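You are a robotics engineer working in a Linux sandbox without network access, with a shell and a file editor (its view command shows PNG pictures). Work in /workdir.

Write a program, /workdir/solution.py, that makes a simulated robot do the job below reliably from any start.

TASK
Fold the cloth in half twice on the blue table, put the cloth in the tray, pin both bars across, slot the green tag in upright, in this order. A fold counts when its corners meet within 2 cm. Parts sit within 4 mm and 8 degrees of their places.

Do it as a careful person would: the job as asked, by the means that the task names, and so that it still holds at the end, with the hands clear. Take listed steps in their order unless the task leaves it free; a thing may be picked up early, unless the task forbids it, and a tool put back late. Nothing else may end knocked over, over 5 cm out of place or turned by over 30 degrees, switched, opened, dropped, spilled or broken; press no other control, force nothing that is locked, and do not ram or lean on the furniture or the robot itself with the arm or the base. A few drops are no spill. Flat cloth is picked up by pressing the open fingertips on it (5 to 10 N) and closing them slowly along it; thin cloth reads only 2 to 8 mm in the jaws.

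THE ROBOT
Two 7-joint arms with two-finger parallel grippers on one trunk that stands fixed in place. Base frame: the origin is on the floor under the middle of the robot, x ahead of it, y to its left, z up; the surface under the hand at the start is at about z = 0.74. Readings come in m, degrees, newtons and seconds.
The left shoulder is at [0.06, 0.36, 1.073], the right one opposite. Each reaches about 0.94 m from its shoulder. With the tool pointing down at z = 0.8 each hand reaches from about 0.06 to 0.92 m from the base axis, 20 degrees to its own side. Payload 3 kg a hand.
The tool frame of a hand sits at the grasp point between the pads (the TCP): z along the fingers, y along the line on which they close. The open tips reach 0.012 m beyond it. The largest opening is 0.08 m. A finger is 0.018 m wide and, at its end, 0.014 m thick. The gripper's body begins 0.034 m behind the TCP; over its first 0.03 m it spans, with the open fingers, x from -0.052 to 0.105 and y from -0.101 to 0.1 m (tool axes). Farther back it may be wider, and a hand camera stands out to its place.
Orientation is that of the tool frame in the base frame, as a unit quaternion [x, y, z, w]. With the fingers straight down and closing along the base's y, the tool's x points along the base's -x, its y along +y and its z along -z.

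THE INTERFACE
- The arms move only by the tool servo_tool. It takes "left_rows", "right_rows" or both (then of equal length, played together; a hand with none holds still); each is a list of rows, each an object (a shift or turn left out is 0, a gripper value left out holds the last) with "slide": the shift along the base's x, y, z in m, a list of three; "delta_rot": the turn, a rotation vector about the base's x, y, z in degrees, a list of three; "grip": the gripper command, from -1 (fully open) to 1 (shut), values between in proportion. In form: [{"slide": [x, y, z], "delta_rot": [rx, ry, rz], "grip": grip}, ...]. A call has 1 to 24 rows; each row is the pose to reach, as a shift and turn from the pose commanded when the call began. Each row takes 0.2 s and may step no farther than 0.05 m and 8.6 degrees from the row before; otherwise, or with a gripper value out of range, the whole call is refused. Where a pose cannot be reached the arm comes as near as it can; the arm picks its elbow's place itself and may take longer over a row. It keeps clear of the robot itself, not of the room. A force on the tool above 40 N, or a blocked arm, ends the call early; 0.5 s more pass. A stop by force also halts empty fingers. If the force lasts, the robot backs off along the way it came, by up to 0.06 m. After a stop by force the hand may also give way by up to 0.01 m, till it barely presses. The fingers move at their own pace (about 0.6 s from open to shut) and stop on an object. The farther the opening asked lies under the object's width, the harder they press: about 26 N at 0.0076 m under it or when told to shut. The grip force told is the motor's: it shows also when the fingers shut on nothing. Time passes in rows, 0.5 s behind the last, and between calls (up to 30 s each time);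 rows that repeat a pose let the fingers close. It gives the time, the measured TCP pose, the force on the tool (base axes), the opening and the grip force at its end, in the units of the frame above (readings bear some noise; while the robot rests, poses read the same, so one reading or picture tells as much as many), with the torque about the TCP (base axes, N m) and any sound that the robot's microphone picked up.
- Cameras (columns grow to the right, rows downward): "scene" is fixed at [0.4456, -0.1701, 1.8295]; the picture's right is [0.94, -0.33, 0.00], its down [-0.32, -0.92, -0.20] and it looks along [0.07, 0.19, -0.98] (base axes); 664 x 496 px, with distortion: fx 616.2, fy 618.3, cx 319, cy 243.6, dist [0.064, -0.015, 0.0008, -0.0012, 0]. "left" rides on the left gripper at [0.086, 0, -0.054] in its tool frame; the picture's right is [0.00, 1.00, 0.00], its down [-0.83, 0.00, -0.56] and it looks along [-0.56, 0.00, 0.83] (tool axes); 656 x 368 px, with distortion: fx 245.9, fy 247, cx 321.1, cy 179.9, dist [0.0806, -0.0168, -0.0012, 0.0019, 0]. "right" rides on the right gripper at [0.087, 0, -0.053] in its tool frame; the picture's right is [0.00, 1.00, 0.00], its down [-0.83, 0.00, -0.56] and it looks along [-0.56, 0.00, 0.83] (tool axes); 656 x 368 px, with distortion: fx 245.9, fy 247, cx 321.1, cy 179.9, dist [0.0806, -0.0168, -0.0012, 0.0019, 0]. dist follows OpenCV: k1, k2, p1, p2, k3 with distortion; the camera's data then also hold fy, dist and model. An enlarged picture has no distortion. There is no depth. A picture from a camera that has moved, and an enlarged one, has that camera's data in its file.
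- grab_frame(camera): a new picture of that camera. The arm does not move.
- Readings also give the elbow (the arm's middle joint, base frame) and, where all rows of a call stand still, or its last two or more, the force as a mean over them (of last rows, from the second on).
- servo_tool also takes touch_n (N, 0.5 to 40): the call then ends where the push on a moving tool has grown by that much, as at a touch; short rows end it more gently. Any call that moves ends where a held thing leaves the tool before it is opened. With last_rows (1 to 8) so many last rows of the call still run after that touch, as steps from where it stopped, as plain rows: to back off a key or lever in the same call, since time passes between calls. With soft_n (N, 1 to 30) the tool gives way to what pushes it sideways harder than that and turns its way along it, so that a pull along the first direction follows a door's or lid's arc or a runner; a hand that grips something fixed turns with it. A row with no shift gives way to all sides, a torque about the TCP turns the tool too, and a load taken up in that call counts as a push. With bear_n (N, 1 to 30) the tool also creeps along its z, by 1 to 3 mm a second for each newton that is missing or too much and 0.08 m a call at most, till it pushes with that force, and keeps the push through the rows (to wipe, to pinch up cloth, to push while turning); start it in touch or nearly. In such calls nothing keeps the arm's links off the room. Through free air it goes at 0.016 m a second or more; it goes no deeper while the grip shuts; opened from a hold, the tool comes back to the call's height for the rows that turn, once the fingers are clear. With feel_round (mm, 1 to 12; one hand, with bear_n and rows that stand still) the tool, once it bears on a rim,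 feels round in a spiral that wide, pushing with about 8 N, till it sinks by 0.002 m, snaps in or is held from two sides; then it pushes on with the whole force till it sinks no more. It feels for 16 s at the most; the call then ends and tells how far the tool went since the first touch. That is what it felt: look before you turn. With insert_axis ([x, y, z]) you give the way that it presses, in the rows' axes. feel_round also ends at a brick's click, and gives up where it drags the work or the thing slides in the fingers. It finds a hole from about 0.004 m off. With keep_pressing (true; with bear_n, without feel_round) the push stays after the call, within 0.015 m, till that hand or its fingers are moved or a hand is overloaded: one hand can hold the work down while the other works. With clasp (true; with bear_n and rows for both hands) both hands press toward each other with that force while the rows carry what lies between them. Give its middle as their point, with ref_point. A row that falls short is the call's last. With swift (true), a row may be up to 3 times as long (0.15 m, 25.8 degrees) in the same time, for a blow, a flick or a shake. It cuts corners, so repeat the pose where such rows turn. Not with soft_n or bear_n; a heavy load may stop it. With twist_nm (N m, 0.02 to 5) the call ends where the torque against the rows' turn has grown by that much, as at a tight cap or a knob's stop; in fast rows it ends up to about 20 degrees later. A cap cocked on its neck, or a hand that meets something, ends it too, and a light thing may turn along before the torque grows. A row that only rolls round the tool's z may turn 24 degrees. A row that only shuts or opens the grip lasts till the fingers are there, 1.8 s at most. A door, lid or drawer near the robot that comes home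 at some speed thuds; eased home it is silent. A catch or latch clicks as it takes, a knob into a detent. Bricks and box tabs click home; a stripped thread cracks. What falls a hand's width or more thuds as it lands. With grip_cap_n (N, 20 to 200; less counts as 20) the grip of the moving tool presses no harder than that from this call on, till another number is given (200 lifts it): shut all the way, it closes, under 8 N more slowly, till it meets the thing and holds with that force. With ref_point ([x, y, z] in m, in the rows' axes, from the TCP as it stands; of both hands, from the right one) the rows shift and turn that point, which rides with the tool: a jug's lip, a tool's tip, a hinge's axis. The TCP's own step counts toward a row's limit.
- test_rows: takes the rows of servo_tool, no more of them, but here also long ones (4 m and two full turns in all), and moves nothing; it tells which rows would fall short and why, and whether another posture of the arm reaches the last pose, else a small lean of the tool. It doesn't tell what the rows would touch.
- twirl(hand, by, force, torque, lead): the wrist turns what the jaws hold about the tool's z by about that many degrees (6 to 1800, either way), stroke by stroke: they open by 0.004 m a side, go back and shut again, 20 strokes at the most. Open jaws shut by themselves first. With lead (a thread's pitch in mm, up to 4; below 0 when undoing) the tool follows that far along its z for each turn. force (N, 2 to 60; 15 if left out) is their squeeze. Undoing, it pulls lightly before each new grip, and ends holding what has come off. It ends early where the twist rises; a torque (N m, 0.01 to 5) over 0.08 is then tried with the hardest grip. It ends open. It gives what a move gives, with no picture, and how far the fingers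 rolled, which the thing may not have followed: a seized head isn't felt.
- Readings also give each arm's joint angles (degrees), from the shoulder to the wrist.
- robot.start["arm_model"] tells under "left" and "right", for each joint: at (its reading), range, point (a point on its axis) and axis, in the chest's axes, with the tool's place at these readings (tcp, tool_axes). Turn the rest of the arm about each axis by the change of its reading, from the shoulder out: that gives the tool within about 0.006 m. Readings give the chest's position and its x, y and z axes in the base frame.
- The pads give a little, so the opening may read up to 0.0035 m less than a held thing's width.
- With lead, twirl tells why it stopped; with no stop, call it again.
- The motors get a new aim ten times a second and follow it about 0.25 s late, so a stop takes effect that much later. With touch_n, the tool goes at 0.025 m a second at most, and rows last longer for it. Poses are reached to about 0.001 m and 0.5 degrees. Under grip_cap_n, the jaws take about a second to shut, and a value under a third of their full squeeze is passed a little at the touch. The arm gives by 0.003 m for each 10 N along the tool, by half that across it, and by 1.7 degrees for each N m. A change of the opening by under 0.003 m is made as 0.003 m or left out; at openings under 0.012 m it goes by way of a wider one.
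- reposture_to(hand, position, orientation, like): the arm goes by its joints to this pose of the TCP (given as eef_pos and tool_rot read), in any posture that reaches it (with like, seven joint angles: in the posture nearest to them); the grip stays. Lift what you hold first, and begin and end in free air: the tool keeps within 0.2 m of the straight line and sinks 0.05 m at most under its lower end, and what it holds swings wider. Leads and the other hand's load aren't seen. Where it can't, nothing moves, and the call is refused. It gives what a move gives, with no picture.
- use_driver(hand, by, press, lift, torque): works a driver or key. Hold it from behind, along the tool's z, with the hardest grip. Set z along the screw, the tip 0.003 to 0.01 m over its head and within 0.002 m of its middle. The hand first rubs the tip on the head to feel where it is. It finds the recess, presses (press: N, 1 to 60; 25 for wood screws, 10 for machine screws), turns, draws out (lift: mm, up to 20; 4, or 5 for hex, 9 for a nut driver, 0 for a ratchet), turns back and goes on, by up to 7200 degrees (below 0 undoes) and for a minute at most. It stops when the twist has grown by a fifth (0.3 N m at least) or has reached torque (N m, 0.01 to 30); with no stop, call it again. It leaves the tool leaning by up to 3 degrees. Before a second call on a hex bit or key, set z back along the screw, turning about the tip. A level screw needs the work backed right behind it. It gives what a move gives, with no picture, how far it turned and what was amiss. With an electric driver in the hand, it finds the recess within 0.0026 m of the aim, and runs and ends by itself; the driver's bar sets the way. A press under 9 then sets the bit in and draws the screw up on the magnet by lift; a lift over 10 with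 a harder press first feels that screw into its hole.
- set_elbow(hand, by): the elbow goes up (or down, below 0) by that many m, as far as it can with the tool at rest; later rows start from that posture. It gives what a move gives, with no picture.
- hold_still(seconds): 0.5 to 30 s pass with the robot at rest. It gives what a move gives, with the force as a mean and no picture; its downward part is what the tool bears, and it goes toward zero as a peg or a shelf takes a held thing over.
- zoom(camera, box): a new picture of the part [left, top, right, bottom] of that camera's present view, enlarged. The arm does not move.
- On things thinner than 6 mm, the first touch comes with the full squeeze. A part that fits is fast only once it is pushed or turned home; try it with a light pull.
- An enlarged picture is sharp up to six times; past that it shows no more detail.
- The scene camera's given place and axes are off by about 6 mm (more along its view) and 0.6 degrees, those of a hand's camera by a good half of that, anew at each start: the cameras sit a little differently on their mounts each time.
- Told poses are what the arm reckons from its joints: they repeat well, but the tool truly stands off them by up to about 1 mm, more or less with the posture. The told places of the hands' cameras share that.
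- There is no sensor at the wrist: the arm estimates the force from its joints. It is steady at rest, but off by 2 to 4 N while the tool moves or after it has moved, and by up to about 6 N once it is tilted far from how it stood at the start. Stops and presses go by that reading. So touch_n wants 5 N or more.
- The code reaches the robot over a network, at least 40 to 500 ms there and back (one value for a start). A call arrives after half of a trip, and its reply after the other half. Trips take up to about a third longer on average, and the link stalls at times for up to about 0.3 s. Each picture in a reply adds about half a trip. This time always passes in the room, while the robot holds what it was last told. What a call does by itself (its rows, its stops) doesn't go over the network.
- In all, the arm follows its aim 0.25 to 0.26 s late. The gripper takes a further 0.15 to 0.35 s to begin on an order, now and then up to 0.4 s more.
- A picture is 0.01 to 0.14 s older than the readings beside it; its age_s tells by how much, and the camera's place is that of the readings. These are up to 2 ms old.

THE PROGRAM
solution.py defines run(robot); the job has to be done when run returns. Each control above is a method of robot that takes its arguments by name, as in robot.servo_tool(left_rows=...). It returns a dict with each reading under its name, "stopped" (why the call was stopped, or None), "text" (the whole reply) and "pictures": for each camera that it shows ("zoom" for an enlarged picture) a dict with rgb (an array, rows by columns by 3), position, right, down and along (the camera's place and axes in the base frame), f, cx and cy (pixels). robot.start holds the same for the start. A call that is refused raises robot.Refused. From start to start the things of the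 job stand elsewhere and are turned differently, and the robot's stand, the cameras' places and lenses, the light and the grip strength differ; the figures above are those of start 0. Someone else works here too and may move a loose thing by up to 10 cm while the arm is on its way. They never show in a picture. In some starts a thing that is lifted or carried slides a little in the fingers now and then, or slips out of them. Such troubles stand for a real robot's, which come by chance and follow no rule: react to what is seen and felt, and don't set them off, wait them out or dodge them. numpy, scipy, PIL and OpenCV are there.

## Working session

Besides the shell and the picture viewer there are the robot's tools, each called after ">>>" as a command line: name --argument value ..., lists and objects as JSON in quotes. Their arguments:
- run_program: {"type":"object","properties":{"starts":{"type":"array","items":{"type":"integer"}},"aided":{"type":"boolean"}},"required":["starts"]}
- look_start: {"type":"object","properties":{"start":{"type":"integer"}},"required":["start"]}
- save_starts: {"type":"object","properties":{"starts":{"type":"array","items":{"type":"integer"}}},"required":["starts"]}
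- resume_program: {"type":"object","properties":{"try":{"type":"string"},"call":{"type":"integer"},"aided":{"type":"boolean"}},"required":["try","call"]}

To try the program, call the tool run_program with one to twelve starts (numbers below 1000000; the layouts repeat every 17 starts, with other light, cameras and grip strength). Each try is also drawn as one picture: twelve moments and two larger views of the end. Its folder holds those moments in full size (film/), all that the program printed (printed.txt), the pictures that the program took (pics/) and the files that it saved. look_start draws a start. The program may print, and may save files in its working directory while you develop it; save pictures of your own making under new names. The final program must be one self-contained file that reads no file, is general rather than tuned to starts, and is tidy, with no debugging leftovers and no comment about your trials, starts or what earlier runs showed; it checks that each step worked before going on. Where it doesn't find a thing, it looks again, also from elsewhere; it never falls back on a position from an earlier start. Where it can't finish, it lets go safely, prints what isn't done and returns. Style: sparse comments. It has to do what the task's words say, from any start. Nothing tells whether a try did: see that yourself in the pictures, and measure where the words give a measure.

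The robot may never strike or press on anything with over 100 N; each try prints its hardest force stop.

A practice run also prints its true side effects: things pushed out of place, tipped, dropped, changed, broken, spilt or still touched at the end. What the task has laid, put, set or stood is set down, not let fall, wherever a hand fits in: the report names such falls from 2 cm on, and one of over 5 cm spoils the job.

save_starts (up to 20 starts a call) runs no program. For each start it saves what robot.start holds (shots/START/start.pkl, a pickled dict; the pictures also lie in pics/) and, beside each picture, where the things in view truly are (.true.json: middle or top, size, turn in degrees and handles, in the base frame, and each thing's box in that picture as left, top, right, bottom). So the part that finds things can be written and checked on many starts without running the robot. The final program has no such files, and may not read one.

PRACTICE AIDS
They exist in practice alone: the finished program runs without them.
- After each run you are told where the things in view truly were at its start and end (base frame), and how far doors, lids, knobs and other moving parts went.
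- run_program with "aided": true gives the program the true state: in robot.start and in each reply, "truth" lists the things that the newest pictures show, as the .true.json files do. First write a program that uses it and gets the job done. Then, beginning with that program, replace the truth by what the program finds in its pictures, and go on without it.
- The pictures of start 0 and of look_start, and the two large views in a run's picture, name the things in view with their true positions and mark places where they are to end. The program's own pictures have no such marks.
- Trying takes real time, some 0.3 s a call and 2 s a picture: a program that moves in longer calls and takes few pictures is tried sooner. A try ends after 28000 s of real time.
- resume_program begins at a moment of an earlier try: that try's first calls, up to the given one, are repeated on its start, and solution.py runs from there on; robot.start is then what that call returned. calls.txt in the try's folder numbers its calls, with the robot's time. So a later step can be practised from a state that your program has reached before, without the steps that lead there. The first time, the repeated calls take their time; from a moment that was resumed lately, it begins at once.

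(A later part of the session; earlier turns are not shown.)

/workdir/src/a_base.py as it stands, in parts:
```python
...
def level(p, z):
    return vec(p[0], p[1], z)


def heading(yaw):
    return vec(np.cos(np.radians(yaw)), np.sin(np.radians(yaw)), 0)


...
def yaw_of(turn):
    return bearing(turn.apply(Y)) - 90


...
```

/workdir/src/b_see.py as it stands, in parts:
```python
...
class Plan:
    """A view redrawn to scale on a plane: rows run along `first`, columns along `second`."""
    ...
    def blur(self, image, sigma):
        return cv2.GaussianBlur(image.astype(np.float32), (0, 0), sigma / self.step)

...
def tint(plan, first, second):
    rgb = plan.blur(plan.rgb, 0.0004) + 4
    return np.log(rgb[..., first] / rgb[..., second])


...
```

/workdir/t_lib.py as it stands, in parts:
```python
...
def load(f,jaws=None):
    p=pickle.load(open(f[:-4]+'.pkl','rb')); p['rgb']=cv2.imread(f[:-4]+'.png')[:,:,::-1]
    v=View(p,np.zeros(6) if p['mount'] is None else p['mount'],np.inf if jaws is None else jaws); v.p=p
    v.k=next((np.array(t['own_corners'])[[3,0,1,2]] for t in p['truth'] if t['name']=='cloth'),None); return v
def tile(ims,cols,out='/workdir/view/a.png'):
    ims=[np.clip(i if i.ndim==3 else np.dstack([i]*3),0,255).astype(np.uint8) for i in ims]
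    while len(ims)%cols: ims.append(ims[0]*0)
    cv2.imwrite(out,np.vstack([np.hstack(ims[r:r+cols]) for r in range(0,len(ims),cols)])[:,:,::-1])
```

```bash
cd /workdir; cat src/b_see.py src/c_find.py
```

```text
class View:
    """A picture and its camera; `mount` corrects the camera's told turn (rad) and place (m)."""

    def __init__(self, picture, mount=np.zeros(6), jaws=np.inf):
        self.picture, self.rgb, self.jaws = picture, picture["rgb"].astype(np.float32), jaws
        self.remount(mount)

    def remount(self, mount):
        told = np.array([self.picture[k] for k in ("right", "down", "along")], float)
        self.axes = Rotation.from_rotvec(mount[:3]).as_matrix() @ told
        self.eye = np.array(self.picture["position"], float) + mount[3:] @ told

    def project(self, points):
        c = self.picture
        k1, k2, p1, p2, k3 = c.get("dist", np.zeros(5))
        q = (points - self.eye) @ self.axes.T
        x, y = np.clip(np.moveaxis(q[..., :2] / np.maximum(q[..., 2:], 1e-6), -1, 0), -1.6, 1.6)
        r = x * x + y * y
        gain = 1 + r * (k1 + r * (k2 + r * k3))
        return (c["cx"] + c["f"] * (x * gain + 2 * p1 * x * y + p2 * (r + 2 * x * x)),
                c["cy"] + c.get("fy", c["f"]) * (y * gain + 2 * p2 * x * y + p1 * (r + 2 * y * y)))

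    def shows(self, points):
        u, v = self.project(points)
        clear = (v < FINGER_ROW) | (np.abs(u - self.picture["cx"]) < 1170 * (self.jaws - 0.02))
        return clear & (u > 1) & (v > 1) & (u < self.rgb.shape[1] - 2) & (v < self.rgb.shape[0] - 2)


class Plan:
    """A view redrawn to scale on a plane: rows run along `first`, columns along `second`."""

    def __init__(self, view, centre, reach, step, first=X, second=None):
        self.centre, self.step, self.first = centre, step, first
        self.second = np.cross(Z, first) if second is None else second
        self.half = np.round(np.array(reach) / step).astype(int)
        self.points = self.at(*np.indices(2 * self.half + 1))
        u, v = (a.astype(np.float32) for a in view.project(self.points))
        self.rgb = np.maximum(cv2.remap(view.rgb, u, v, cv2.INTER_CUBIC, borderMode=cv2.BORDER_REPLICATE), 1)
        self.seen = view.shows(self.points)

    def at(self, row, column):
        return self.centre + self.step * (np.multiply.outer(row - self.half[0], self.first)
                                          + np.multiply.outer(column - self.half[1], self.second))

    def index(self, points):
        return [(points - self.centre) @ axis / self.step + half
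                for axis, half in zip((self.first, self.second), self.half)]

    def blur(self, image, sigma):
        return cv2.GaussianBlur(image.astype(np.float32), (0, 0), sigma / self.step)

    def match(self, image, shape, reach, turns):
        """The best place and turn of a template shape(along, across), and its score."""
        span = np.arange(-int(reach / self.step), int(reach / self.step) + 1) * self.step
        a, b = np.meshgrid(span, span, indexing="ij")
        image = (image * self.seen).astype(np.float32)
        best = None
        for turn in turns:
            c, s, _ = heading(turn)
            kernel = shape(c * a + s * b, c * b - s * a).astype(np.float32)
            score = cv2.filter2D(image, -1, kernel / np.abs(kernel).sum(), borderType=cv2.BORDER_CONSTANT)
            if best is None or score.max() > best[2]:
                best = (self.at(*np.unravel_index(score.argmax(), score.shape)),
                        bearing(self.first) + turn, float(score.max()))
        return best


def ramp(x, low, high):
    return np.clip((x - low) / (high - low), 0, 1)


def contrast(rgb, first, second):
    return (rgb[..., first] - rgb[..., second]) / (rgb[..., first] + rgb[..., second] + 8)


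def blueness(rgb):
    return ramp(contrast(rgb, 2, 0), -0.02, 0.06) * ramp(rgb[..., 2], 45, 70)


def yellowness(rgb):
    return ramp(contrast(rgb, 1, 2), 0.2, 0.32) * (np.abs(contrast(rgb, 0, 1) - 0.07) < 0.12)


def greenness(rgb):
    return ramp(np.minimum(contrast(rgb, 1, 0), contrast(rgb, 1, 2)), 0.05, 0.15)


def tint(plan, first, second):
    rgb = plan.blur(plan.rgb, 0.0004) + 4
    return np.log(rgb[..., first] / rgb[..., second])


def patches(mask, least):
    """The mask without its specks of fewer pixels."""
    _, labels, stats, _ = cv2.connectedComponentsWithStats(mask.astype(np.uint8))
    return (labels > 0) & (stats[labels, cv2.CC_STAT_AREA] >= least)


def table_colour(plan):
    blue = plan.seen & (contrast(plan.rgb, 2, 0) > 0.07)
    return np.median(plan.rgb[blue if blue.any() else ...].reshape(-1, 3), axis=0)


def edge_shape(size, width):
    def shape(a, b):
        d = outside(a, b, size) / width
        return -d * np.exp(-d * d)
    return shape


def find_mount(views, middle, yaw):
    """The camera correction under which all views of the flat cloth agree, if there is one."""
    def mismatch(mount):
        samples = []
        for view, plan, layer, (eye, axes) in zip(views, plans, layers, told):
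            view.remount(mount)
            rays = (points - view.eye) @ view.axes.T @ axes
            hits = eye + rays * (middle[2] - eye[2]) / rays[:, 2:]
            samples.append(map_coordinates(layer, plan.index(hits), order=1, mode="nearest"))
        return np.concatenate([(samples[i] - samples[j])[shown[i] & shown[j]]
                               for i in range(len(views)) for j in range(i)])

    middle, half = level(middle, TABLE + 0.002), np.array(CLOTH) / 2
    told = [(view.eye, view.axes) for view in views]
    plans = [Plan(view, middle, half + 0.05, 0.001, heading(yaw)) for view in views]
    lights = [np.log(plan.rgb[..., 0] + plan.rgb[..., 2] + 10) for plan in plans]
    grid = (slice(35, -35, 3),) * 2
    points = plans[0].points[grid].reshape(-1, 3)
    shown = [(plan.blur(plan.seen, 0.008) > 0.97)[grid].ravel() for plan in plans]
    usual = np.repeat([0.006, 0.003], 3)
    for mount in np.r_[np.zeros((1, 6)), 2 * np.diag(usual), -2 * np.diag(usual)]:
        for sigma, doubt in ((0.006, 4), (0.002, 1)):
            layers = [plan.blur(light, sigma) - plan.blur(light, 2.5 * sigma) for plan, light in zip(plans, lights)]
            layers = [layer / layer[grid].ravel()[seen].std() for layer, seen in zip(layers, shown)]
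            mount = least_squares(lambda m: np.r_[mismatch(m), doubt * m / usual], mount, x_scale=usual,
                                  loss="soft_l1", f_scale=0.5, max_nfev=12).x
        if np.std(mismatch(mount)) < 0.45:
            note("mismatch", np.std(mismatch(mount)))  # dbg
            return mount
    return None


def cloth_cover(plan):
    """1 on the cloth, white and stripes alike, and 0 on the table."""
    blue, table = plan.rgb[..., 2], table_colour(plan)[2]
    white = np.percentile(blue[plan.seen], 97) if plan.seen.any() else 255
    cover = ramp(blue, 0.7 * table + 0.3 * white, 0.4 * table + 0.6 * white + 1)
    return cover * (contrast(plan.rgb, 2, 0) > -0.1)


def find_table(view):
    """The blue table's near right corner."""
    def shape(a, b):
        d = np.maximum(-a, -b) / 0.008
        return -d * np.exp(-d * d)

    plan = Plan(view, vec(0.4, -0.33, TABLE), (0.3, 0.35), 0.003)
    place, _, score = plan.match(blueness(plan.rgb), shape, 0.2, [0])
    return place if score > 0.2 else None


def find_cloth(view, near, reach, width=CLOTH[0]):
    """The middle and the turn of the cloth, lying open or as a strip of that width."""
    plan = Plan(view, level(near, TABLE + 0.002), np.array(CLOTH) / 2 + reach + 0.03, 0.003)
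    cover = plan.blur(cloth_cover(plan), 0.003)
    place, yaw, score = plan.match(cover, edge_shape((width, CLOTH[1]), 0.02), 0.26, range(-30, 31, 2))
    return (place, yaw) if score > 0.25 else None


def find_cloth_end(view, near, outward, width):
    """The middle of a short edge of the flat cloth, if it is as wide as it should be."""
    plan = Plan(view, level(near, TABLE + 0.002), (0.07, width / 2 + 0.04), 0.0005, outward)
    cover = (plan.blur(cloth_cover(plan), 0.001) > 0.5).astype(np.uint8)
    labels = cv2.connectedComponents(cv2.morphologyEx(cover, cv2.MORPH_CLOSE, np.ones((21, 21))))[1]
    cover = (labels > 0) & (labels == labels[20, plan.half[1]])
    rows, columns = np.nonzero(cv2.morphologyEx(cover.astype(np.uint8), cv2.MORPH_OPEN, np.ones((13, 13))))
    corners = []
    for side in (-1, 1):
        column = plan.half[1] + side * width / 2 / plan.step
        reach = rows + side * columns
        if not len(reach):
            return None
        tip = reach > reach.max() - 0.008 / plan.step
        corner = rows[tip].max(), side * (side * columns[tip]).max()
        if np.hypot(corner[0] - plan.half[0], corner[1] - column) > 0.05 / plan.step or not plan.seen[corner]:
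            return None
        corners.append(plan.at(*corner))
    note("  end width", round(np.linalg.norm(corners[0] - corners[1]) * 1000))  # dbg
    return (corners[0] + corners[1]) / 2 if abs(np.linalg.norm(corners[0] - corners[1]) - width) < 0.015 else None


def find_leg_tip(view, near, along):
    """Where the outermost corner of a leg that hangs over the table appears, in the level plane through `near`."""
    plan = Plan(view, near, (0.06, 0.022), 0.0004, along)
    shade = cv2.blur(tint(plan, 2, 0), (1, 3))
    table = np.maximum(median_filter(shade, (1, 25)), np.percentile(shade, 70) - 0.15)
    cloth = cv2.morphologyEx(((shade < table - 0.05) & plan.seen).astype(np.uint8), cv2.MORPH_CLOSE, np.ones((5, 1)))
    rows, columns = np.nonzero(patches(cloth, 300))
    if not len(rows) or rows.max() > len(shade) - 10:
        raise Mishap("the cloth is not seen hanging from the rod")
    return plan.at(rows.max() - 1, columns[rows > rows.max() - 0.008 / plan.step].mean())


def find_hem(view, near, along):
    """The striped hems of a leg that has been laid down: their outermost end, midway between the layers."""
    plan = Plan(view, near, (0.045, 0.045), 0.0004, along, np.cross(along, Z))
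    shade = tint(plan, 2, 1)
    ground = np.median(shade[-30:])
    stripes = patches((shade > ground + max(0.1, 0.5 * (np.percentile(shade, 99.5) - ground))) & plan.seen, 120)
    stripes[:, np.argmax(stripes.sum(0) > 15) + int(0.02 / plan.step):] = False
    rows = np.nonzero(stripes.any(1))[0]
    if len(rows) < 25:
        raise Mishap("the hem is not seen where it was laid")
    edge = stripes[rows].argmax(1)
    note("  hem", plan.at(rows.max(), np.median(edge[-8:])) * 1000, plan.at(rows.max(), np.percentile(edge[-60:], 15)) * 1000)  # dbg
    return plan.at(rows.max(), (np.median(edge[-8:]) + np.percentile(edge[-60:], 15)) / 2)


def find_tray(view, near, reach):
    """The middle of the tray's rim and its turn: first by its grey outline, then by the rim's bright line."""
    def rim_line(a, b):
        return np.exp(-(outside(a, b, TRAY) / 0.002) ** 2) * ((np.abs(a) < 0.11) | (np.abs(b) < 0.085))

    def misfit(pose):
        points = place + vec(pose[0], pose[1], 0) + spin(Z, yaw + pose[2]).apply(rim * (1 + pose[3]))
        return 1 - map_coordinates(lines, plan.index(points), order=1)

    plan = Plan(view, level(near, RIM), np.array(TRAY) / 2 + reach + 0.02, 0.002)
    tint = contrast(plan.rgb, 2, 0) / max(contrast(table_colour(plan), 2, 0), 0.05)
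    grey = (1 - ramp(tint, 0.35, 0.75)) * (1 - cloth_cover(plan))
    place, yaw, score = plan.match(grey - 0.5, edge_shape(TRAY, 0.008), 0.18, range(-36, 37, 2))
    if score < 0.14:
        return None
    s0 = score  # dbg
    plan = Plan(view, place, np.array(TRAY) / 2 + 0.02, 0.001, heading(yaw))
    light = np.log(plan.rgb[..., 0] + plan.rgb[..., 1] + 10)
    lines = np.clip(plan.blur(light, 0.001) - plan.blur(light, 0.003), -0.1, 0.1) * 10
    place, yaw, score = plan.match(lines, rim_line, 0.145, np.arange(-2, 2.1, 0.5))
    if score < 0.25:
        return None
    t = np.linspace(-0.42, 0.42, 80)
    rim = np.concatenate([np.c_[a + 0 * t, b + 0 * t, 0 * t] for a, b in ((t, 0.5), (t, -0.5), (0.5, t), (-0.5, t))])
    rim *= (*TRAY, 0)
    pose = least_squares(misfit, np.zeros(4), x_scale=(0.001, 0.001, 0.5, 0.01)).x
    note("tray", round(s0, 2), round(score, 2), pose * (1000, 1000, 1, 100))  # dbg
    return place + vec(pose[0], pose[1], 0), yaw + pose[2]


def find_bars(view, near, reach):
    """The middles and headings of the bars that lie flat on the table."""
    plan = Plan(view, level(near, TABLE + BAR_HEIGHT), (reach + 0.13,) * 2, 0.003)
    yellow, bars = yellowness(plan.rgb), []
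    for _ in range(2):
        place, yaw, score = plan.match(yellow, edge_shape(BAR, 0.012), 0.15, range(0, 180, 3))
        if score < 0.17:
            break
        yellow[gap_to(plan.points, (place, yaw), BAR) < 0.004] = 0
        bars.append((place, yaw))
        note("bar", round(score, 2))  # dbg
    return bars


def find_hole(view, near, axis=X, across=None):
    """The middle of a bar's hole, in the plane of its top face."""
    def shape(a, b):
        r = np.hypot(a, b)
        ring, disc = (r > 0.0055) & (r < 0.009), r < 0.0045
        return ring / ring.sum() - disc / disc.sum()

    plan = Plan(view, near, (0.026, 0.02), 0.00025, axis, across)
    paint = plan.rgb[..., 0] - 0.5 * plan.rgb[..., 2]
    place, _, score = plan.match(ramp(paint / max(np.percentile(paint, 90), 60), 0.5, 0.8), shape, 0.009, [0])
    note("  hole score", round(score, 2))  # dbg
    return place if score > 0.27 else None


def refine_bar(view, middle, course):
    """A bar's middle and heading by its two holes."""
    first, second = (find_hole(view, middle + end * HOLE * heading(course), heading(course)) for end in (-1, 1))
    if first is None or second is None or abs(np.linalg.norm(second - first) - 2 * HOLE) > 0.007:
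        return None
    return (first + second) / 2, bearing(second - first)


def find_rod(view, near, course):
    """The middle and heading of a bar of which only the near end shows from under the cloth."""
    def shape(a, b):
        d = np.maximum(-a, np.abs(b) - BAR[1] / 2) / 0.006
        return -d * np.exp(-d * d) * (a < 0.07)

    plan = Plan(view, near - 0.1 * heading(course), (0.15, 0.13), 0.0015, heading(course))
    end, course, score = plan.match(yellowness(plan.rgb), shape, 0.075, range(-30, 31))
    note("  rod score", round(score, 2))  # dbg
    hole = find_hole(view, end + 0.012 * heading(course), heading(course)) if score > 0.25 else None
    return None if hole is None else (hole + HOLE * heading(course), course)


def is_pinned(view, middle, course):
    """Whether both ends of a bar lie on the rim at this place, judged by its far top edge in a slanted view."""
    plan = Plan(view, level(middle, RIM + BAR_HEIGHT), (0.04, 0.15), 0.0005, heading(course - 90))
    yellow = patches((yellowness(plan.rgb) > 0.5) & plan.seen, 2000)
    rows, columns = np.nonzero(yellow)
    if not len(rows):
        return False
    across, along = (rows - plan.half[0]) * plan.step, (columns - plan.half[1]) * plan.step
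    edges = [across[np.abs(along - end * 0.09) < 0.008].max(initial=-1) - BAR[1] / 2 for end in (-1, 1)]
    note("REL pinned", np.round(np.array([*edges, along.min() + BAR[0] / 2, along.max() - BAR[0] / 2]) * 1000, 1))  # dbg
    return np.abs([*edges, (along.min() + along.max()) / 2]).max() < 0.005


def find_green(view, near, reach, step=0.002):
    """The outline of the largest green patch, in the plane of the tag's top edge."""
    plan = Plan(view, level(near, TAG_TOP), (reach + 0.04,) * 2, step)
    green = ((plan.blur(greenness(plan.rgb), step) > 0.5) & plan.seen).astype(np.uint8)
    outlines = cv2.findContours(green, cv2.RETR_EXTERNAL, cv2.CHAIN_APPROX_NONE)[0]
    hull = max((cv2.convexHull(outline) for outline in outlines), key=cv2.contourArea, default=None)
    if hull is None or cv2.contourArea(hull) * step ** 2 < 1e-4:
        return None
    return plan.at(*hull[:, 0, ::-1].T)


def find_tag(view, near):
    """The middle and heading of the upright green tag's top edge, seen slantwise from one face."""
    ring = find_green(view, near, 0.04, 0.0004)
    if ring is None:
        return None
    away, sides = unit(level(ring.mean(0) - view.eye, 0)), []
    for a, b in permutations(ring, 2):
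        beyond = np.cross(Z, unit(b - a))
        if abs(np.linalg.norm(b - a) - TAG[0]) < 0.005 and beyond @ away > 0.3 and ((ring - a) @ beyond).max() < 0.002:
            sides.append((np.linalg.norm(b - a), (a + b) / 2 - 0.001 * beyond, bearing(b - a)))
    return max(sides, key=lambda side: side[0])[1:] if sides else None
```

```bash
cd /workdir; cat src/dbg.py dev/r2.py dev/x0.py lg.sh t_lib.py t_tip3.py ed.py; ls runs | tail -20
```

```text
import pickle
np.set_printoptions(precision=2, suppress=True, linewidth=200)
_LOG = open("log.txt", "w")
_S = dict(n=0, truth=[], t=0)
def note(*a):
    _LOG.write("%6.1f " % _S["t"] + " ".join(str(x) for x in a) + "\n"); _LOG.flush()
def moved(arms, rows, stop):
    _S["t"] = arms.reading["time_s"]; _S["truth"] = arms.reading.get("truth") or []
    note("  mv", " | ".join("%s %s w%.1f F%s J%s" % (h[0], (arms.pose(h)[0] * 1000).round(1), arms.width(h) * 1000, np.round(arms.reading[h + "_wrist_force"]).astype(int), np.round(arms.reading[h + "_joint angles"]).astype(int)) for h in rows), ("STOP " + stop[:80]) if stop else "")
    if stop == "out of reach": note("STOP", [l for l in arms.reading["text"].split("\n") if "reach" in l], [arms.reading[h + "_joint angles"] for h in rows])
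def saw(arms, camera, reply, name=""):
    _S["n"] += 1; _S["truth"] = reply.get("truth") or []
    pic = reply["pictures"].get("zoom") or reply["pictures"][camera]
    base = "%03d_%s%s" % (_S["n"], camera[0], name); note("  pic", base)
    cv2.imwrite(base + ".png", pic["rgb"][:, :, ::-1])
    pickle.dump(dict(pic, rgb=None, truth=_S["truth"], mount=arms.mount.get(camera), poses={h: arms.pose(h) for h in HANDS}, widths={h: arms.width(h) for h in HANDS}), open(base + ".pkl", "wb"))
def truths(name): return [t for t in _S["truth"] if t["name"] == name]
def check(job, what, *a):
    mm = lambda p, q: ((np.array(p) - q)[:2] * 1000).round(1)
    if what in ("survey", "tray") and job.tray:
        for t in truths("tray"):
            if "top" in t: note("ERR tray", mm(job.tray[0], t["top"]), round(job.tray[1] - t["yaw"] - 90, 2))
    if what in ("survey", "tag") and job.tag:
        for t in truths("green tag"): note("ERR tag", mm(job.tag[0], t["centre"]), round(wrap(job.tag[1] - t["yaw"], 180), 1))
    if what == "survey":
        note("survey", job.corner, job.cloth, job.tray, job.tag, job.bars)
        for t in truths("blue table"): note("ERR corner", job.corner is not None and mm(job.corner, vec(*t["top"]) - vec(0.299, 0.665, 0)))
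    if what == "bar":
        for t in truths("keeper bar"):
            if np.linalg.norm(mm(a[0], t["centre"])) < 30: note("ERR bar", mm(a[0], t["centre"]), round(wrap(a[1] - t["yaw"], 180), 1))
    if what == "held":
        p, q = job.arms.pose(a[0]); yaw = bearing(q.apply(Y)) - 90
        for t in truths("keeper bar") + truths("green tag"):
            d = spin(Z, -yaw).apply(vec(*t["centre"]) - p)
            if abs(d[1]) < 0.02 and np.linalg.norm(d) < 0.13: note("HELD", t["name"], (d * 1000).round(1), "yaw", round(wrap(t["yaw"] - yaw, 180), 1), "tilt", t["tilt"], t["foot_top_z"])
    if what == "ends":
        for t in truths("cloth"):
            k = np.array(t["own_corners"]); k = k[np.argsort(-k[:, 1])]
            note("ERR ends", [None if a[0][h] is None else mm(a[0][h], q.mean(0)) for h, q in zip(HANDS, (k[:2], k[2:]))])
def corners(job):
    for cam in (None, "left", "right", "scene"):
        if cam: job.arms.view(cam)
        for t in truths("cloth"): return np.array(t["own_corners"]), t
def strip(job, name):
    if "truth" not in job.arms.reading: return
    k, t = corners(job)
    note("REL %6s" % name, "L", ((k[0] - k[3]) * 1000).round(), "R", ((k[1] - k[2]) * 1000).round(), "from rod", job.rod and ((k.mean(0) - job.rod[0]) * 1000).round(), "top", t["top_z"])
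def flat(job, name):
    if "truth" not in job.arms.reading: return
    k, t = corners(job); l, r = job.arms.pose("left")[0], job.arms.pose("right")[0]; f = lambda a: ((a) * 1000).round().astype(int)
    note("FLAT %6s" % name, "L in/out", f(level(k[0] - l, k[0][2] - TABLE)), f(level(k[3] - l, k[3][2] - TABLE)), "R", f(level(k[1] - r, k[1][2] - TABLE)), f(level(k[2] - r, k[2][2] - TABLE)), "h", f(l[2] - TABLE))
def say(job, name):
    if "truth" not in job.arms.reading: return
    k, t = corners(job); k = k[[3, 0, 1, 2]]; r, q = job.arms.pose("right"); u = heading(yaw_of(q)); v = np.cross(u, Z)
    gap = max(np.linalg.norm(k[i] - k[j]) for i in range(4) for j in range(i)) * 1000
    f = lambda a: " ".join("%4.0f" % (x * 1000) for x in a)
    note("REL %-7s" % name, "x", f((k - r) @ v), "| u", f((k - r) @ u), "| L", f(r[2] - k[:, 2]), "| GAP %.0f" % gap, "top", t["top_z"], "p%d" % _S["n"])
class Counted:
    def __init__(s, robot): s.r = robot; s.n = 0; s.start = robot.start; s.Refused = robot.Refused; s.last = robot.start
    def __getattr__(s, name):
        def call(**k):
            s.n += 1; s.last = getattr(s.r, name)(**k); return s.last
        return call
def ckey(r): return "/workdir/ck/%.1f_%.4f_%.4f.pkl" % (r["time_s"], r["left_eef_pos"][0], r["right_eef_pos"][1])
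def steps(robot, job, plan):
    import glob
    first = 0
    if robot.start["time_s"] > 0:
        name, state, arms = pickle.load(open(min(glob.glob(ckey(robot.start).split("_")[0] + "_*"), key=lambda f: np.abs(np.array(f[:-4].split("_")[1:], float) - np.array(ckey(robot.start)[:-4].split("_")[1:], float)).sum()), "rb")); first = [p[0] for p in plan].index(name)
        job.__dict__.update(state); job.arms.__dict__.update(arms); note("RESUMED", name)
    for name, step in plan[first:]:
        if robot.n:
            job.arms.reading = robot.hold_still(seconds=0.5)
            pickle.dump((name, {k: v for k, v in job.__dict__.items() if k != "arms"}, {k: v for k, v in job.arms.__dict__.items() if k not in ("robot", "reading")}), open(ckey(robot.last), "wb"))
        note("STEP", name, "call", robot.n); step()


def run(robot):
    robot = Counted(robot); job = Job(robot); arms = job.arms
    A = lambda n, *h: (n, lambda: job.attempt(getattr(job, n), *h))
    P = lambda n: (n, getattr(job, n))
    try:
        steps(robot, job, [P("prepare"), A("fold_lengthwise", *HANDS), P("hang_on_rod"), P("fold_crosswise"), P("take_up_again"), P("put_in_tray"), P("pin_bars"), P("slot_tag")])
        say(job, "END")
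    except Exception:
        import traceback; note("CRASH", traceback.format_exc()[-500:].replace("\n", " | "))


def restore(robot):
    import glob
    robot = Counted(robot); job = Job(robot)
    f = min(glob.glob(ckey(robot.start).split("_")[0] + "_*"), key=lambda f: np.abs(np.array(f[:-4].split("_")[1:], float) - np.array(ckey(robot.start)[:-4].split("_")[1:], float)).sum())
    name, state, arms = pickle.load(open(f, "rb")); job.__dict__.update(state); job.arms.__dict__.update(arms); note("RESUMED", name)
    return job
def tips(job, name, pic=True, floor=TABLE):
    if pic: k, t = corners(job)
    else:
        t = [t for t in job.arms.reading["truth"] if t["name"] == "cloth"][0]; k = np.array(t["own_corners"])
    k = k[[3, 0, 1, 2]]; r = job.arms.pose("right")[0]; h = job.hanging["right"][0]
    gap = max(np.linalg.norm(k[i] - k[j]) for i in range(4) for j in range(i)) * 1000
    f = lambda a: " ".join("%4.0f" % (x * 1000) for x in a)
    note("REL %-7s" % name, "rod", f([r[0] - h[0], r[1] - h[1], r[2] - floor]), "| x", f(k[:, 0] - h[0]), "| u", f(k[:, 1] - h[1]), "| z", f(k[:, 2] - floor), "| GAP %.0f" % gap, "p%d" % _S["n"] if pic else "")
    return k
def path(job, *pts, step=0.012, floor=TABLE):
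    """points (x, h) or (x, y, h) in mm, from the hanging place and the floor"""
    arms = job.arms; m = (job.hanging["left"][0] + job.hanging["right"][0]) / 2
    pts = [(p[0], 0, p[1]) if len(p) == 2 else p for p in pts]
    arms.trace(HANDS, [vec(m[0] + x / 1000, m[1] + y / 1000, floor + h / 1000) - arms.between() for x, y, h in pts], step)
def up(job):
    arms = job.arms
    arms.move({hand: (position + vec(0.09, 0, -0.085), turn) for hand, (position, turn) in job.hanging.items()}, step=0.016)
    arms.move(job.hanging, step=0.016, rest=3)
#!/bin/bash
# lg.sh runprefix [regex]
for d in /workdir/runs/$1*; do echo "== $(basename $d)"; grep -E "${2:-REL|STEP|MISHAP|CRASH|Mishap|GiveUp|Error|STOP [^s]|limit|left the}" $d/log.txt | sed 's/np.float64//g;s/array//g;s/  */ /g' | cut -c1-${W:-170}; done
import os,pickle,sys,glob
src="".join(open('/workdir/src/'+f).read() for f in ('a_base.py','b_see.py','c_find.py'))
def note(*a): pass
exec(src)
np.set_printoptions(precision=1,suppress=True,linewidth=200)
def load(f,jaws=None):
    p=pickle.load(open(f[:-4]+'.pkl','rb')); p['rgb']=cv2.imread(f[:-4]+'.png')[:,:,::-1]
    v=View(p,np.zeros(6) if p['mount'] is None else p['mount'],np.inf if jaws is None else jaws); v.p=p
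    v.k=next((np.array(t['own_corners'])[[3,0,1,2]] for t in p['truth'] if t['name']=='cloth'),None); return v
def tile(ims,cols,out='/workdir/view/a.png'):
    ims=[np.clip(i if i.ndim==3 else np.dstack([i]*3),0,255).astype(np.uint8) for i in ims]
    while len(ims)%cols: ims.append(ims[0]*0)
    cv2.imwrite(out,np.vstack([np.hstack(ims[r:r+cols]) for r in range(0,len(ims),cols)])[:,:,::-1])
exec(open('t_lib.py').read())
import re
for d in sorted(glob.glob('runs/%s*'%sys.argv[1])):
  for l in open(d+'/log.txt'):
    m=re.search(r'REL ([ABC]) .* p(\d+)',l)
    if not m: continue
    f='%s/%03d_lz.png'%(d,int(m[2]))
    if not os.path.exists(f): continue
    v=load(f); r,q=v.p['poses']['right']; along=heading(yaw_of(q)); ahead=np.cross(along,Z); out=[]
    for ks,dx,L in ((v.k[:2],-0.025,0.15),(v.k[2:],0.019,0.18)):
        z=r[2]-L
        try: t=find_leg_tip(v,level(r+0.195*along+dx*ahead,z),along)
        except Mishap: out.append(None); continue
        app=v.eye+(ks-v.eye)*((z-v.eye[2])/(ks[:,2]-v.eye[2]))[:,None]
        out.append(round(((t-app)@along).min()*1000,1))
    print(f[5:],m[1],*out)
import re
def sub(f,a,b,n=1):
    s=open(f).read(); assert a in s,(f,a); open(f,'w').write(s.replace(a,b,n))
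def method(f,name,new):
    s=open(f).read(); m=re.search(r'    def %s\(self.*?(?=\n    def |\n    # |\Z)'%name,s,re.S); assert m,name
    new=new.strip('\n')
    open(f,'w').write(s[:m.start()]+new+'\n'+s[m.end():] if new else s[:m.start()]+s[m.end()+1:])
def func(f,name,new):
    s=open(f).read(); m=re.search(r'^def %s\(.*?(?=\n\n\S|\Z)'%name,s,re.S|re.M); assert m,name
    new=new.strip('\n')
    open(f,'w').write(s[:m.start()]+new+'\n'+s[m.end():] if new else s[:m.start()]+s[m.end()+2:])
B,S,F,A,J,D=['/workdir/src/'+f for f in ('a_base.py','b_see.py','c_find.py','d_arms.py','e_job.py','dbg.py')]
072_start0
073_start2
073_start4
074_start2
074_start4
075_start4
076_start4
077_start4
078_start2
078_start8
079_start2
079_start8
080_start1
080_start3
081_start2
081_start3
082_start2
082_start3
083_start3
083_start6
```

```bash
cd /workdir; W=150 ./lg.sh 083 "REL|STEP|MISHAP|CRASH"; W=150 ./lg.sh 080_start1 "REL|STEP|MISHAP|CRASH"; python3 t_tip3.py 083; cat mont.py crop.py
```

```text
== 083_start3
 0.0 STEP prepare call 0
 41.1 STEP fold_lengthwise call 20
 80.0 REL draped L [ 2. 9. -2.] R [-4. 9. -1.] from rod None top 0.756
 80.0 STEP hang_on_rod call 33
 154.7 REL strip miss [140.5 16.5] yaw 0.1
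 181.5 REL draped L [ 3. 9. -2.] R [-3. 9. -1.] from rod [111. -17. -14.] top 0.77
 185.3 MISHAP lift_strip out of reach
 191.7 REL strip miss [3.4 0.3] yaw 0.2
 215.3 REL lifted x -29 -24 16 21 | u 200 196 189 201 | L 135 151 178 183 | GAP 69 top 0.976 p19
 215.3 REL settled x -29 -24 16 21 | u 200 196 189 201 | L 135 151 178 183 | GAP 69 top 0.976 p19
 223.1 REL turned x -30 -25 16 21 | u 199 195 189 201 | L 136 151 178 182 | GAP 69 top 0.976 p19
 227.1 REL A x -30 -25 17 21 | u 199 195 189 201 | L 135 151 179 183 | GAP 70 top 0.976 p20
 230.8 REL B x -30 -25 17 21 | u 199 195 189 201 | L 136 151 178 182 | GAP 69 top 0.976 p21
 230.8 REL legs [150.9 182.7]
 235.6 REL C x -46 -38 13 23 | u 203 198 189 202 | L 129 148 177 181 | GAP 86 top 0.976 p22
 235.6 REL back [197. -37.9]
 235.6 STEP fold_crosswise call 110
 240.2 REL drag x -43 -41 -25 -23 | u 205 198 188 200 | L 129 148 162 163 | GAP 41 top 0.916 p22
 241.9 REL hover x -44 -37 -5 -4 | u 204 200 188 200 | L 129 148 162 163 | GAP 54 top 0.916 p23
 241.9 REL miss 33.1 1.6
 245.8 REL laid x -102 -105 -110 -108 | u 203 202 187 200 | L 67 68 70 71 | GAP 18 top 0.825 p23
 247.6 REL down x -117 -129 -132 -131 | u 202 201 186 199 | L 19 21 23 24 | GAP 22 top 0.781 p23
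 253.8 REL TABLE x -119 -130 -133 -131 | u 203 201 185 199 | L 17 19 21 22 | GAP 23 top 0.779 p24
 253.8 STEP take_up_again call 121
 264.2 REL pushed x -144 -155 -158 -158 | u 202 201 186 199 | L 21 23 25 26 | GAP 22 top 0.78 p25
 272.5 REL A x -28 -30 14 17 | u 206 200 189 196 | L 135 150 179 185 | GAP 68 top 0.974 p26
 276.1 REL B x -28 -30 14 17 | u 206 200 189 197 | L 135 150 179 185 | GAP 68 top 0.974 p27
 276.1 REL legs [148. 183.]
 280.6 REL C x -24 -27 14 16 | u 207 201 191 198 | L 135 151 178 184 | GAP 65 top 0.976 p28
 280.6 REL back [202.6 -25.7]
 280.6 STEP put_in_tray call 137
 292.3 REL drag x -25 -25 -37 -35 | u 207 201 187 196 | L 134 150 163 163 | GAP 37 top 0.92 p28
 294.1 REL hover x -20 -21 -13 -13 | u 207 201 188 196 | L 135 151 162 163 | GAP 34 top 0.92 p29
 294.1 REL miss 12.9 -7.6
 296.8 REL hover x -21 -22 -3 -1 | u 208 202 194 204 | L 135 151 163 164 | GAP 36 top 0.92 p30
 296.8 REL miss 23.1 -0.4
 300.4 REL laid x -92 -90 -96 -91 | u 199 201 193 203 | L 63 64 65 67 | GAP 11 top 0.824 p30
 300.4 REL rod in tray [ 49. -145. 38.]
 301.8 REL down x -94 -92 -97 -92 | u 199 201 193 203 | L 62 63 64 66 | GAP 11 top 0.822 p30
 306.0 REL free x -93 -91 -97 -92 | u 199 201 193 203 | L 62 63 64 66 | GAP 11 top 0.819 p31
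 312.9 REL TRAY x -82 -88 -96 -92 | u 390 391 382 392 | L 60 62 63 65 | GAP 16 top 0.778 p32
 319.1 STEP pin_bars call 158
 368.9 REL pinned [ 2. 1. -2. -1.5]
 407.6 REL pinned [ 3.5 1. -1. 0. ]
 407.6 STEP slot_tag call 206
 458.7 REL slotted (([-2.2 , 0.03, 40. ]), -91.84761026599459)
 458.7 REL END x -824 -825 -815 -826 | u 140 134 126 130 | L 300 302 303 305 | GAP 17 top 0.778 p47
== 083_start6
 0.0 STEP prepare call 0
 37.9 STEP fold_lengthwise call 21
 70.0 REL draped L [ 2. 10. -2.] R [-4. 8. -1.] from rod None top 0.757
 70.0 STEP hang_on_rod call 34
 88.6 MISHAP lay_out_rod stopped in row 1 (right hand): the force on the tool passed its limit at 40 N (the readings are from after the stop); the com
 127.7 REL strip miss [137.9 14.9] yaw 0.3
 151.4 REL draped L [ 6. 8. -2.] R [-3. 8. -1.] from rod [115. -19. -14.] top 0.77
 155.1 MISHAP lift_strip out of reach
 160.8 REL strip miss [ 8.9 -0.2] yaw -1.4
 183.8 REL lifted x -28 -24 18 23 | u 198 194 189 201 | L 136 152 179 184 | GAP 70 top 0.976 p18
 183.8 REL settled x -28 -24 18 23 | u 198 194 189 201 | L 136 152 179 184 | GAP 70 top 0.976 p18
 191.3 REL turned x -30 -26 16 21 | u 198 194 189 200 | L 136 152 180 185 | GAP 71 top 0.976 p18
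 195.3 REL A x -30 -27 16 21 | u 198 194 189 200 | L 137 152 180 185 | GAP 70 top 0.975 p19
 198.3 REL B x -31 -27 16 20 | u 198 194 189 200 | L 137 152 180 185 | GAP 70 top 0.975 p20
 198.3 REL legs [151.8 183.2]
 203.2 REL C x -41 -36 13 26 | u 202 195 190 201 | L 132 151 179 184 | GAP 85 top 0.976 p21
 203.2 REL back [196.2 -40.5]
 203.2 STEP fold_crosswise call 104
 207.7 REL drag x -40 -35 -32 -25 | u 203 196 188 202 | L 131 151 164 164 | GAP 37 top 0.916 p21
 209.4 REL hover x -37 -32 -7 -1 | u 204 197 189 203 | L 132 152 163 164 | GAP 48 top 0.916 p22
 209.4 REL miss 36.5 5.6
 211.6 REL hover x -37 -33 -12 -7 | u 204 198 184 198 | L 132 151 164 164 | GAP 45 top 0.916 p23
 211.6 REL miss 31.9 1.2
 215.6 REL laid x -102 -113 -116 -111 | u 204 200 183 198 | L 68 70 70 72 | GAP 25 top 0.824 p23
 217.3 REL down x -119 -132 -134 -129 | u 204 201 183 198 | L 18 21 21 23 | GAP 26 top 0.783 p23
 222.9 REL TABLE x -119 -131 -134 -128 | u 205 201 183 198 | L 19 21 21 23 | GAP 26 top 0.783 p24
 222.9 STEP take_up_again call 117
 231.9 REL pushed x -142 -155 -158 -155 | u 206 202 186 200 | L 19 21 22 24 | GAP 26 top 0.778 p25
 240.5 REL A x -25 -24 17 17 | u 201 195 182 193 | L 150 163 191 195 | GAP 62 top 0.967 p26
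 243.5 REL B x -26 -25 16 16 | u 202 196 182 193 | L 150 162 190 194 | GAP 62 top 0.967 p27
 243.5 REL legs [160.6 194.6]
 247.3 REL A x -26 -25 17 18 | u 211 205 193 204 | L 137 150 179 182 | GAP 63 top 0.974 p28
 250.3 REL B x -27 -26 16 17 | u 212 206 193 204 | L 137 150 179 182 | GAP 63 top 0.974 p29
 250.3 REL legs [147.6 167.9]
 254.7 REL C x -30 -26 17 20 | u 212 207 197 207 | L 134 148 175 180 | GAP 68 top 0.977 p30
 254.7 REL back [208.6 -30.2]
 254.7 STEP put_in_tray call 140
 266.3 REL drag x -33 -37 -48 -49 | u 212 206 193 205 | L 135 147 147 149 | GAP 27 top 0.906 p30
 268.0 REL hover x -18 -11 -27 -28 | u 211 207 194 206 | L 137 147 147 149 | GAP 22 top 0.906 p31
 268.0 REL miss 4.0 -3.2
 271.9 REL laid x -82 -80 -96 -98 | u 214 211 195 206 | L 64 65 66 68 | GAP 24 top 0.824 p31
 271.9 REL rod in tray [ 27. -130. 38.]
 273.3 REL down x -90 -89 -104 -106 | u 214 211 194 205 | L 45 47 47 49 | GAP 24 top 0.806 p31
 277.2 REL free x -89 -88 -103 -105 | u 214 210 194 205 | L 46 48 48 50 | GAP 24 top 0.803 p32
 283.2 REL TRAY x -91 -87 -103 -105 | u 405 402 385 396 | L 47 48 48 50 | GAP 23 top 0.774 p33
 287.3 STEP pin_bars call 158
 320.0 MISHAP <lambda> stopped in row 2 (right hand): the held thing left the tool; the commanded pose is now the measured one
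 362.0 REL pinned [3. 3.5 2.5 3.5]
 407.4 REL pinned [3.5 3.5 0.5 1.5]
 407.4 STEP slot_tag call 230
 447.9 REL slotted (([-2. , 0.21, 40. ]), -90.45835645800038)
 447.9 REL END x -803 -800 -783 -794 | u 69 73 58 56 | L 302 303 303 305 | GAP 23 top 0.774 p55
== 080_start1
 0.0 STEP prepare call 0
 37.7 STEP fold_lengthwise call 18
 72.7 REL draped L [ 2. 9. -2.] R [-2. 9. -1.] from rod None top 0.757
 72.7 STEP hang_on_rod call 33
 146.5 REL draped L [ 3. 10. -2.] R [-3. 8. -1.] from rod [109. -12. -14.] top 0.771
 147.9 REL lead 14.1 x 47.4 yaw -0.3
 173.5 REL lifted x -30 -29 12 14 | u 192 193 187 198 | L 139 153 175 179 | GAP 60 top 0.975 p17
 181.1 REL turned x -30 -28 12 14 | u 192 193 188 199 | L 139 152 175 179 | GAP 60 top 0.976 p17
 185.0 REL A x -30 -28 13 15 | u 191 192 187 198 | L 140 153 176 180 | GAP 61 top 0.975 p18
 188.4 REL B x -30 -28 13 15 | u 191 192 187 198 | L 140 153 176 180 | GAP 61 top 0.975 p19
 188.4 REL legs [154.4 177.7]
 192.9 REL C x -25 -24 13 22 | u 191 193 187 199 | L 140 153 176 180 | GAP 62 top 0.975 p20
 192.9 REL back [193.4 -26. ]
 192.9 STEP fold_crosswise call 95
 197.1 REL drag x -26 -24 -35 -32 | u 191 193 183 197 | L 140 153 157 158 | GAP 21 top 0.91 p20
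 198.8 REL hover x -23 -22 -11 -8 | u 191 194 183 198 | L 140 153 157 158 | GAP 24 top 0.909 p21
 198.8 REL miss 15.6 4.0
 201.9 REL laid x -94 -100 -101 -99 | u 191 196 184 198 | L 66 68 69 71 | GAP 14 top 0.824 p21
 203.6 REL down x -98 -106 -109 -106 | u 200 204 190 205 | L 18 20 21 23 | GAP 15 top 0.793 p21
 213.9 REL TABLE x -99 -106 -109 -106 | u 199 204 190 205 | L 17 19 20 22 | GAP 15 top 0.794 p22
 213.9 STEP take_up_again call 106
 223.3 REL pushed x -113 -120 -123 -120 | u 196 201 187 201 | L 18 20 21 23 | GAP 14 top 0.793 p23
 231.2 REL A x -26 -26 17 18 | u 190 193 187 201 | L 144 151 180 178 | GAP 57 top 0.975 p24
 234.4 REL B x -27 -27 16 17 | u 190 193 187 201 | L 145 152 180 179 | GAP 57 top 0.975 p25
 234.4 REL legs [152.8 171.6]
 243.6 REL C x -22 -21 14 15 | u 189 196 189 204 | L 144 152 179 178 | GAP 52 top 0.973 p26
 243.6 REL back [195.8 -21.4]
 243.6 STEP put_in_tray call 122
 254.9 REL drag x -31 -33 -47 -43 | u 190 196 185 202 | L 143 150 151 152 | GAP 19 top 0.906 p26
 256.6 REL hover x -12 -12 -27 -23 | u 189 197 186 203 | L 145 150 150 152 | GAP 19 top 0.905 p27
 256.6 REL miss -3.6 6.4
 259.0 REL hover x -15 -14 -28 -27 | u 188 196 180 194 | L 145 150 150 152 | GAP 21 top 0.906 p28
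 259.0 REL miss -5.2 -1.6
 262.2 CRASH ^^^^^^^^^^^^^^^^^^^^^^^^^^^^^^^^^^^^^^^^^^^^^^^^^^^^^^^^^^^^^^^^^^^^^^^^^^^
083_start3/020_lz.png A -0.2 -0.5
083_start3/021_lz.png B 0.2 -0.1
083_start3/022_lz.png C 0.7 -0.1
083_start3/026_lz.png A -0.2 -1.3
083_start3/027_lz.png B 0.3 -0.4
083_start3/028_lz.png C 0.1 0.3
083_start6/019_lz.png A 0.1 -1.7
083_start6/020_lz.png B -0.0 0.2
083_start6/021_lz.png C -0.7 -0.6
083_start6/026_lz.png A -0.2 -0.7
083_start6/027_lz.png B -0.5 -0.2
083_start6/028_lz.png A -0.2 -15.9
083_start6/029_lz.png B -0.6 -0.5
083_start6/030_lz.png C -0.2 -0.4
import sys,cv2,numpy as np,os
out=sys.argv[1]; cols=int(sys.argv[2]); fs=sys.argv[3:]
W=int(os.environ.get('W',1600))//cols
ims=[cv2.imread(f) for f in fs]
ims=[cv2.resize(i,(W,i.shape[0]*W//i.shape[1]),interpolation=cv2.INTER_AREA) for i in ims]
rows=[]
for k in range(0,len(ims),cols):
    H=max(i.shape[0] for i in ims[k:k+cols]); row=np.zeros((H,W*cols,3),np.uint8)
    for j,(f,i) in enumerate(zip(fs[k:k+cols],ims[k:k+cols])):
        row[:i.shape[0],j*W:(j+1)*W]=i
        cv2.putText(row,f[-34:-4],(j*W+4,14),0,0.45,(0,0,255),1)
    rows.append(row)
cv2.imwrite(out,np.vstack(rows))
import sys,cv2,numpy as np
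out,cols,box,sc=sys.argv[1],int(sys.argv[2]),[int(x) for x in sys.argv[3].split(',')],float(sys.argv[4])
ims=[]
for f in sys.argv[5:]:
    i=cv2.imread(f)[box[1]:box[3],box[0]:box[2]]; i=cv2.resize(i,None,fx=sc,fy=sc,interpolation=cv2.INTER_CUBIC); cv2.putText(i,f[-22:-4],(2,12),0,0.45,(0,0,255),1); ims.append(i)
while len(ims)%cols: ims.append(ims[0]*0)
cv2.imwrite(out,np.vstack([np.hstack(ims[r:r+cols]) for r in range(0,len(ims),cols)]))
```

```bash
cd /workdir; W=1400 python3 mont.py view/a.png 3 runs/083_start6/028_lz.png runs/083_start6/026_lz.png runs/083_start6/030_lz.png runs/083_start6/024_lz.png runs/083_start3/024_lz.png runs/083_start3/031_lz.png; ls runs/083_start6 | head -30; cat runs/083_start6/*.txt | grep -i -E "side|corner|cloth" | head -10 | cut -c1-400
```

```text
001_s.pkl
001_s.png
002_l.pkl
002_l.png
003_l.pkl
003_l.png
004_l.pkl
004_l.png
005_r.pkl
005_r.png
006_r.pkl
006_r.png
007_r.pkl
007_r.png
008_l.pkl
008_l.png
009_r.pkl
009_r.png
010_r.pkl
010_r.png
011_r.pkl
011_r.png
012_r.pkl
012_r.png
013_r.pkl
013_r.png
014_l.pkl
014_l.png
015_r.pkl
015_r.png
   5.6 ERR corner [14.  8.]
  37.9 ERR corner [2. 2.]
 354.4   mv r [496.9 131.8 789. ] w21.3 F[0 1 2] J[ 46  41   2 105   6  30 -48] STOP stopped in row 2 (right hand): it sank and bears again, or is held from two side
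```

View /workdir/view/a.png

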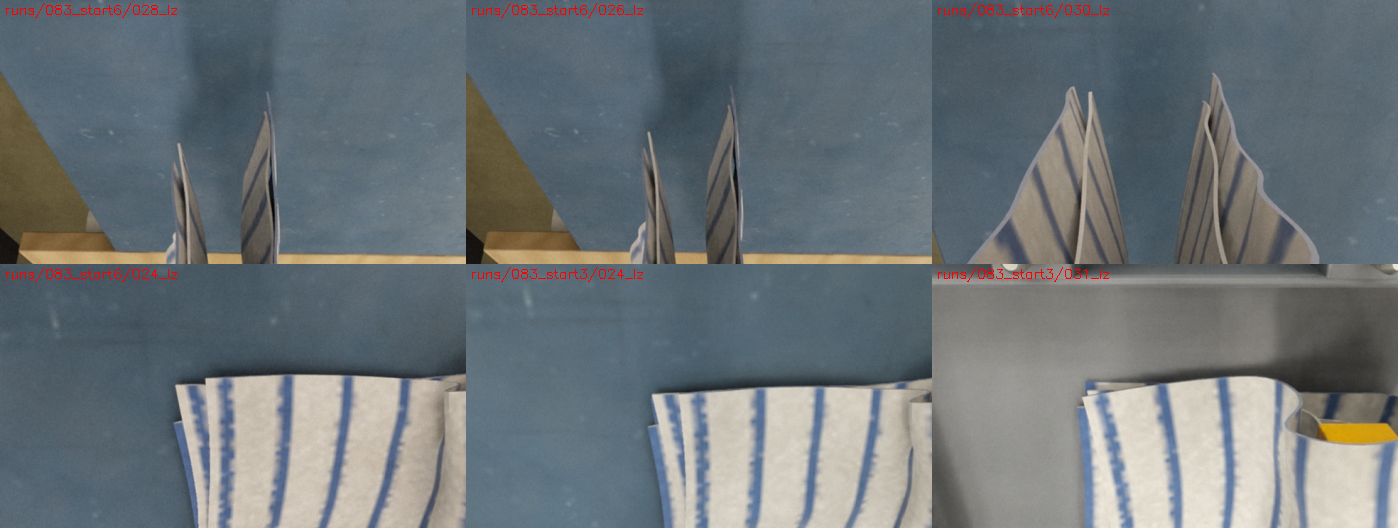

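```bash
cd /workdir; cat > t_a.py <<'E'
exec(open('t_lib.py').read())
ims=[]
for f in ('runs/083_start6/028_lz.png','runs/083_start6/026_lz.png','runs/083_start6/019_lz.png','runs/083_start3/026_lz.png'):
    v=load(f); r,q=v.p['poses']['right']; along=heading(yaw_of(q)); ahead=np.cross(along,Z)
    plan=Plan(v,level(r+0.195*along+0.019*ahead,r[2]-0.18),(0.06,0.022),0.0004,along)
    shade = cv2.blur(tint(plan, 2, 0), (1, 3))
    table = np.maximum(median_filter(shade, (1, 25)), np.percentile(shade, 70) - 0.15)
    rg=cv2.blur(tint(plan,0,1),(1,3)); rg-=np.median(rg)
    ims+=[plan.rgb*1.5,128+(table-shade)*800,((shade<table-0.05)*255.),128+rg*1200]
tile([cv2.resize(i.astype(np.float32),None,fx=0.8,fy=1.2) for i in ims],16)
E
python3 t_a.py
```

```text
(no output)
```

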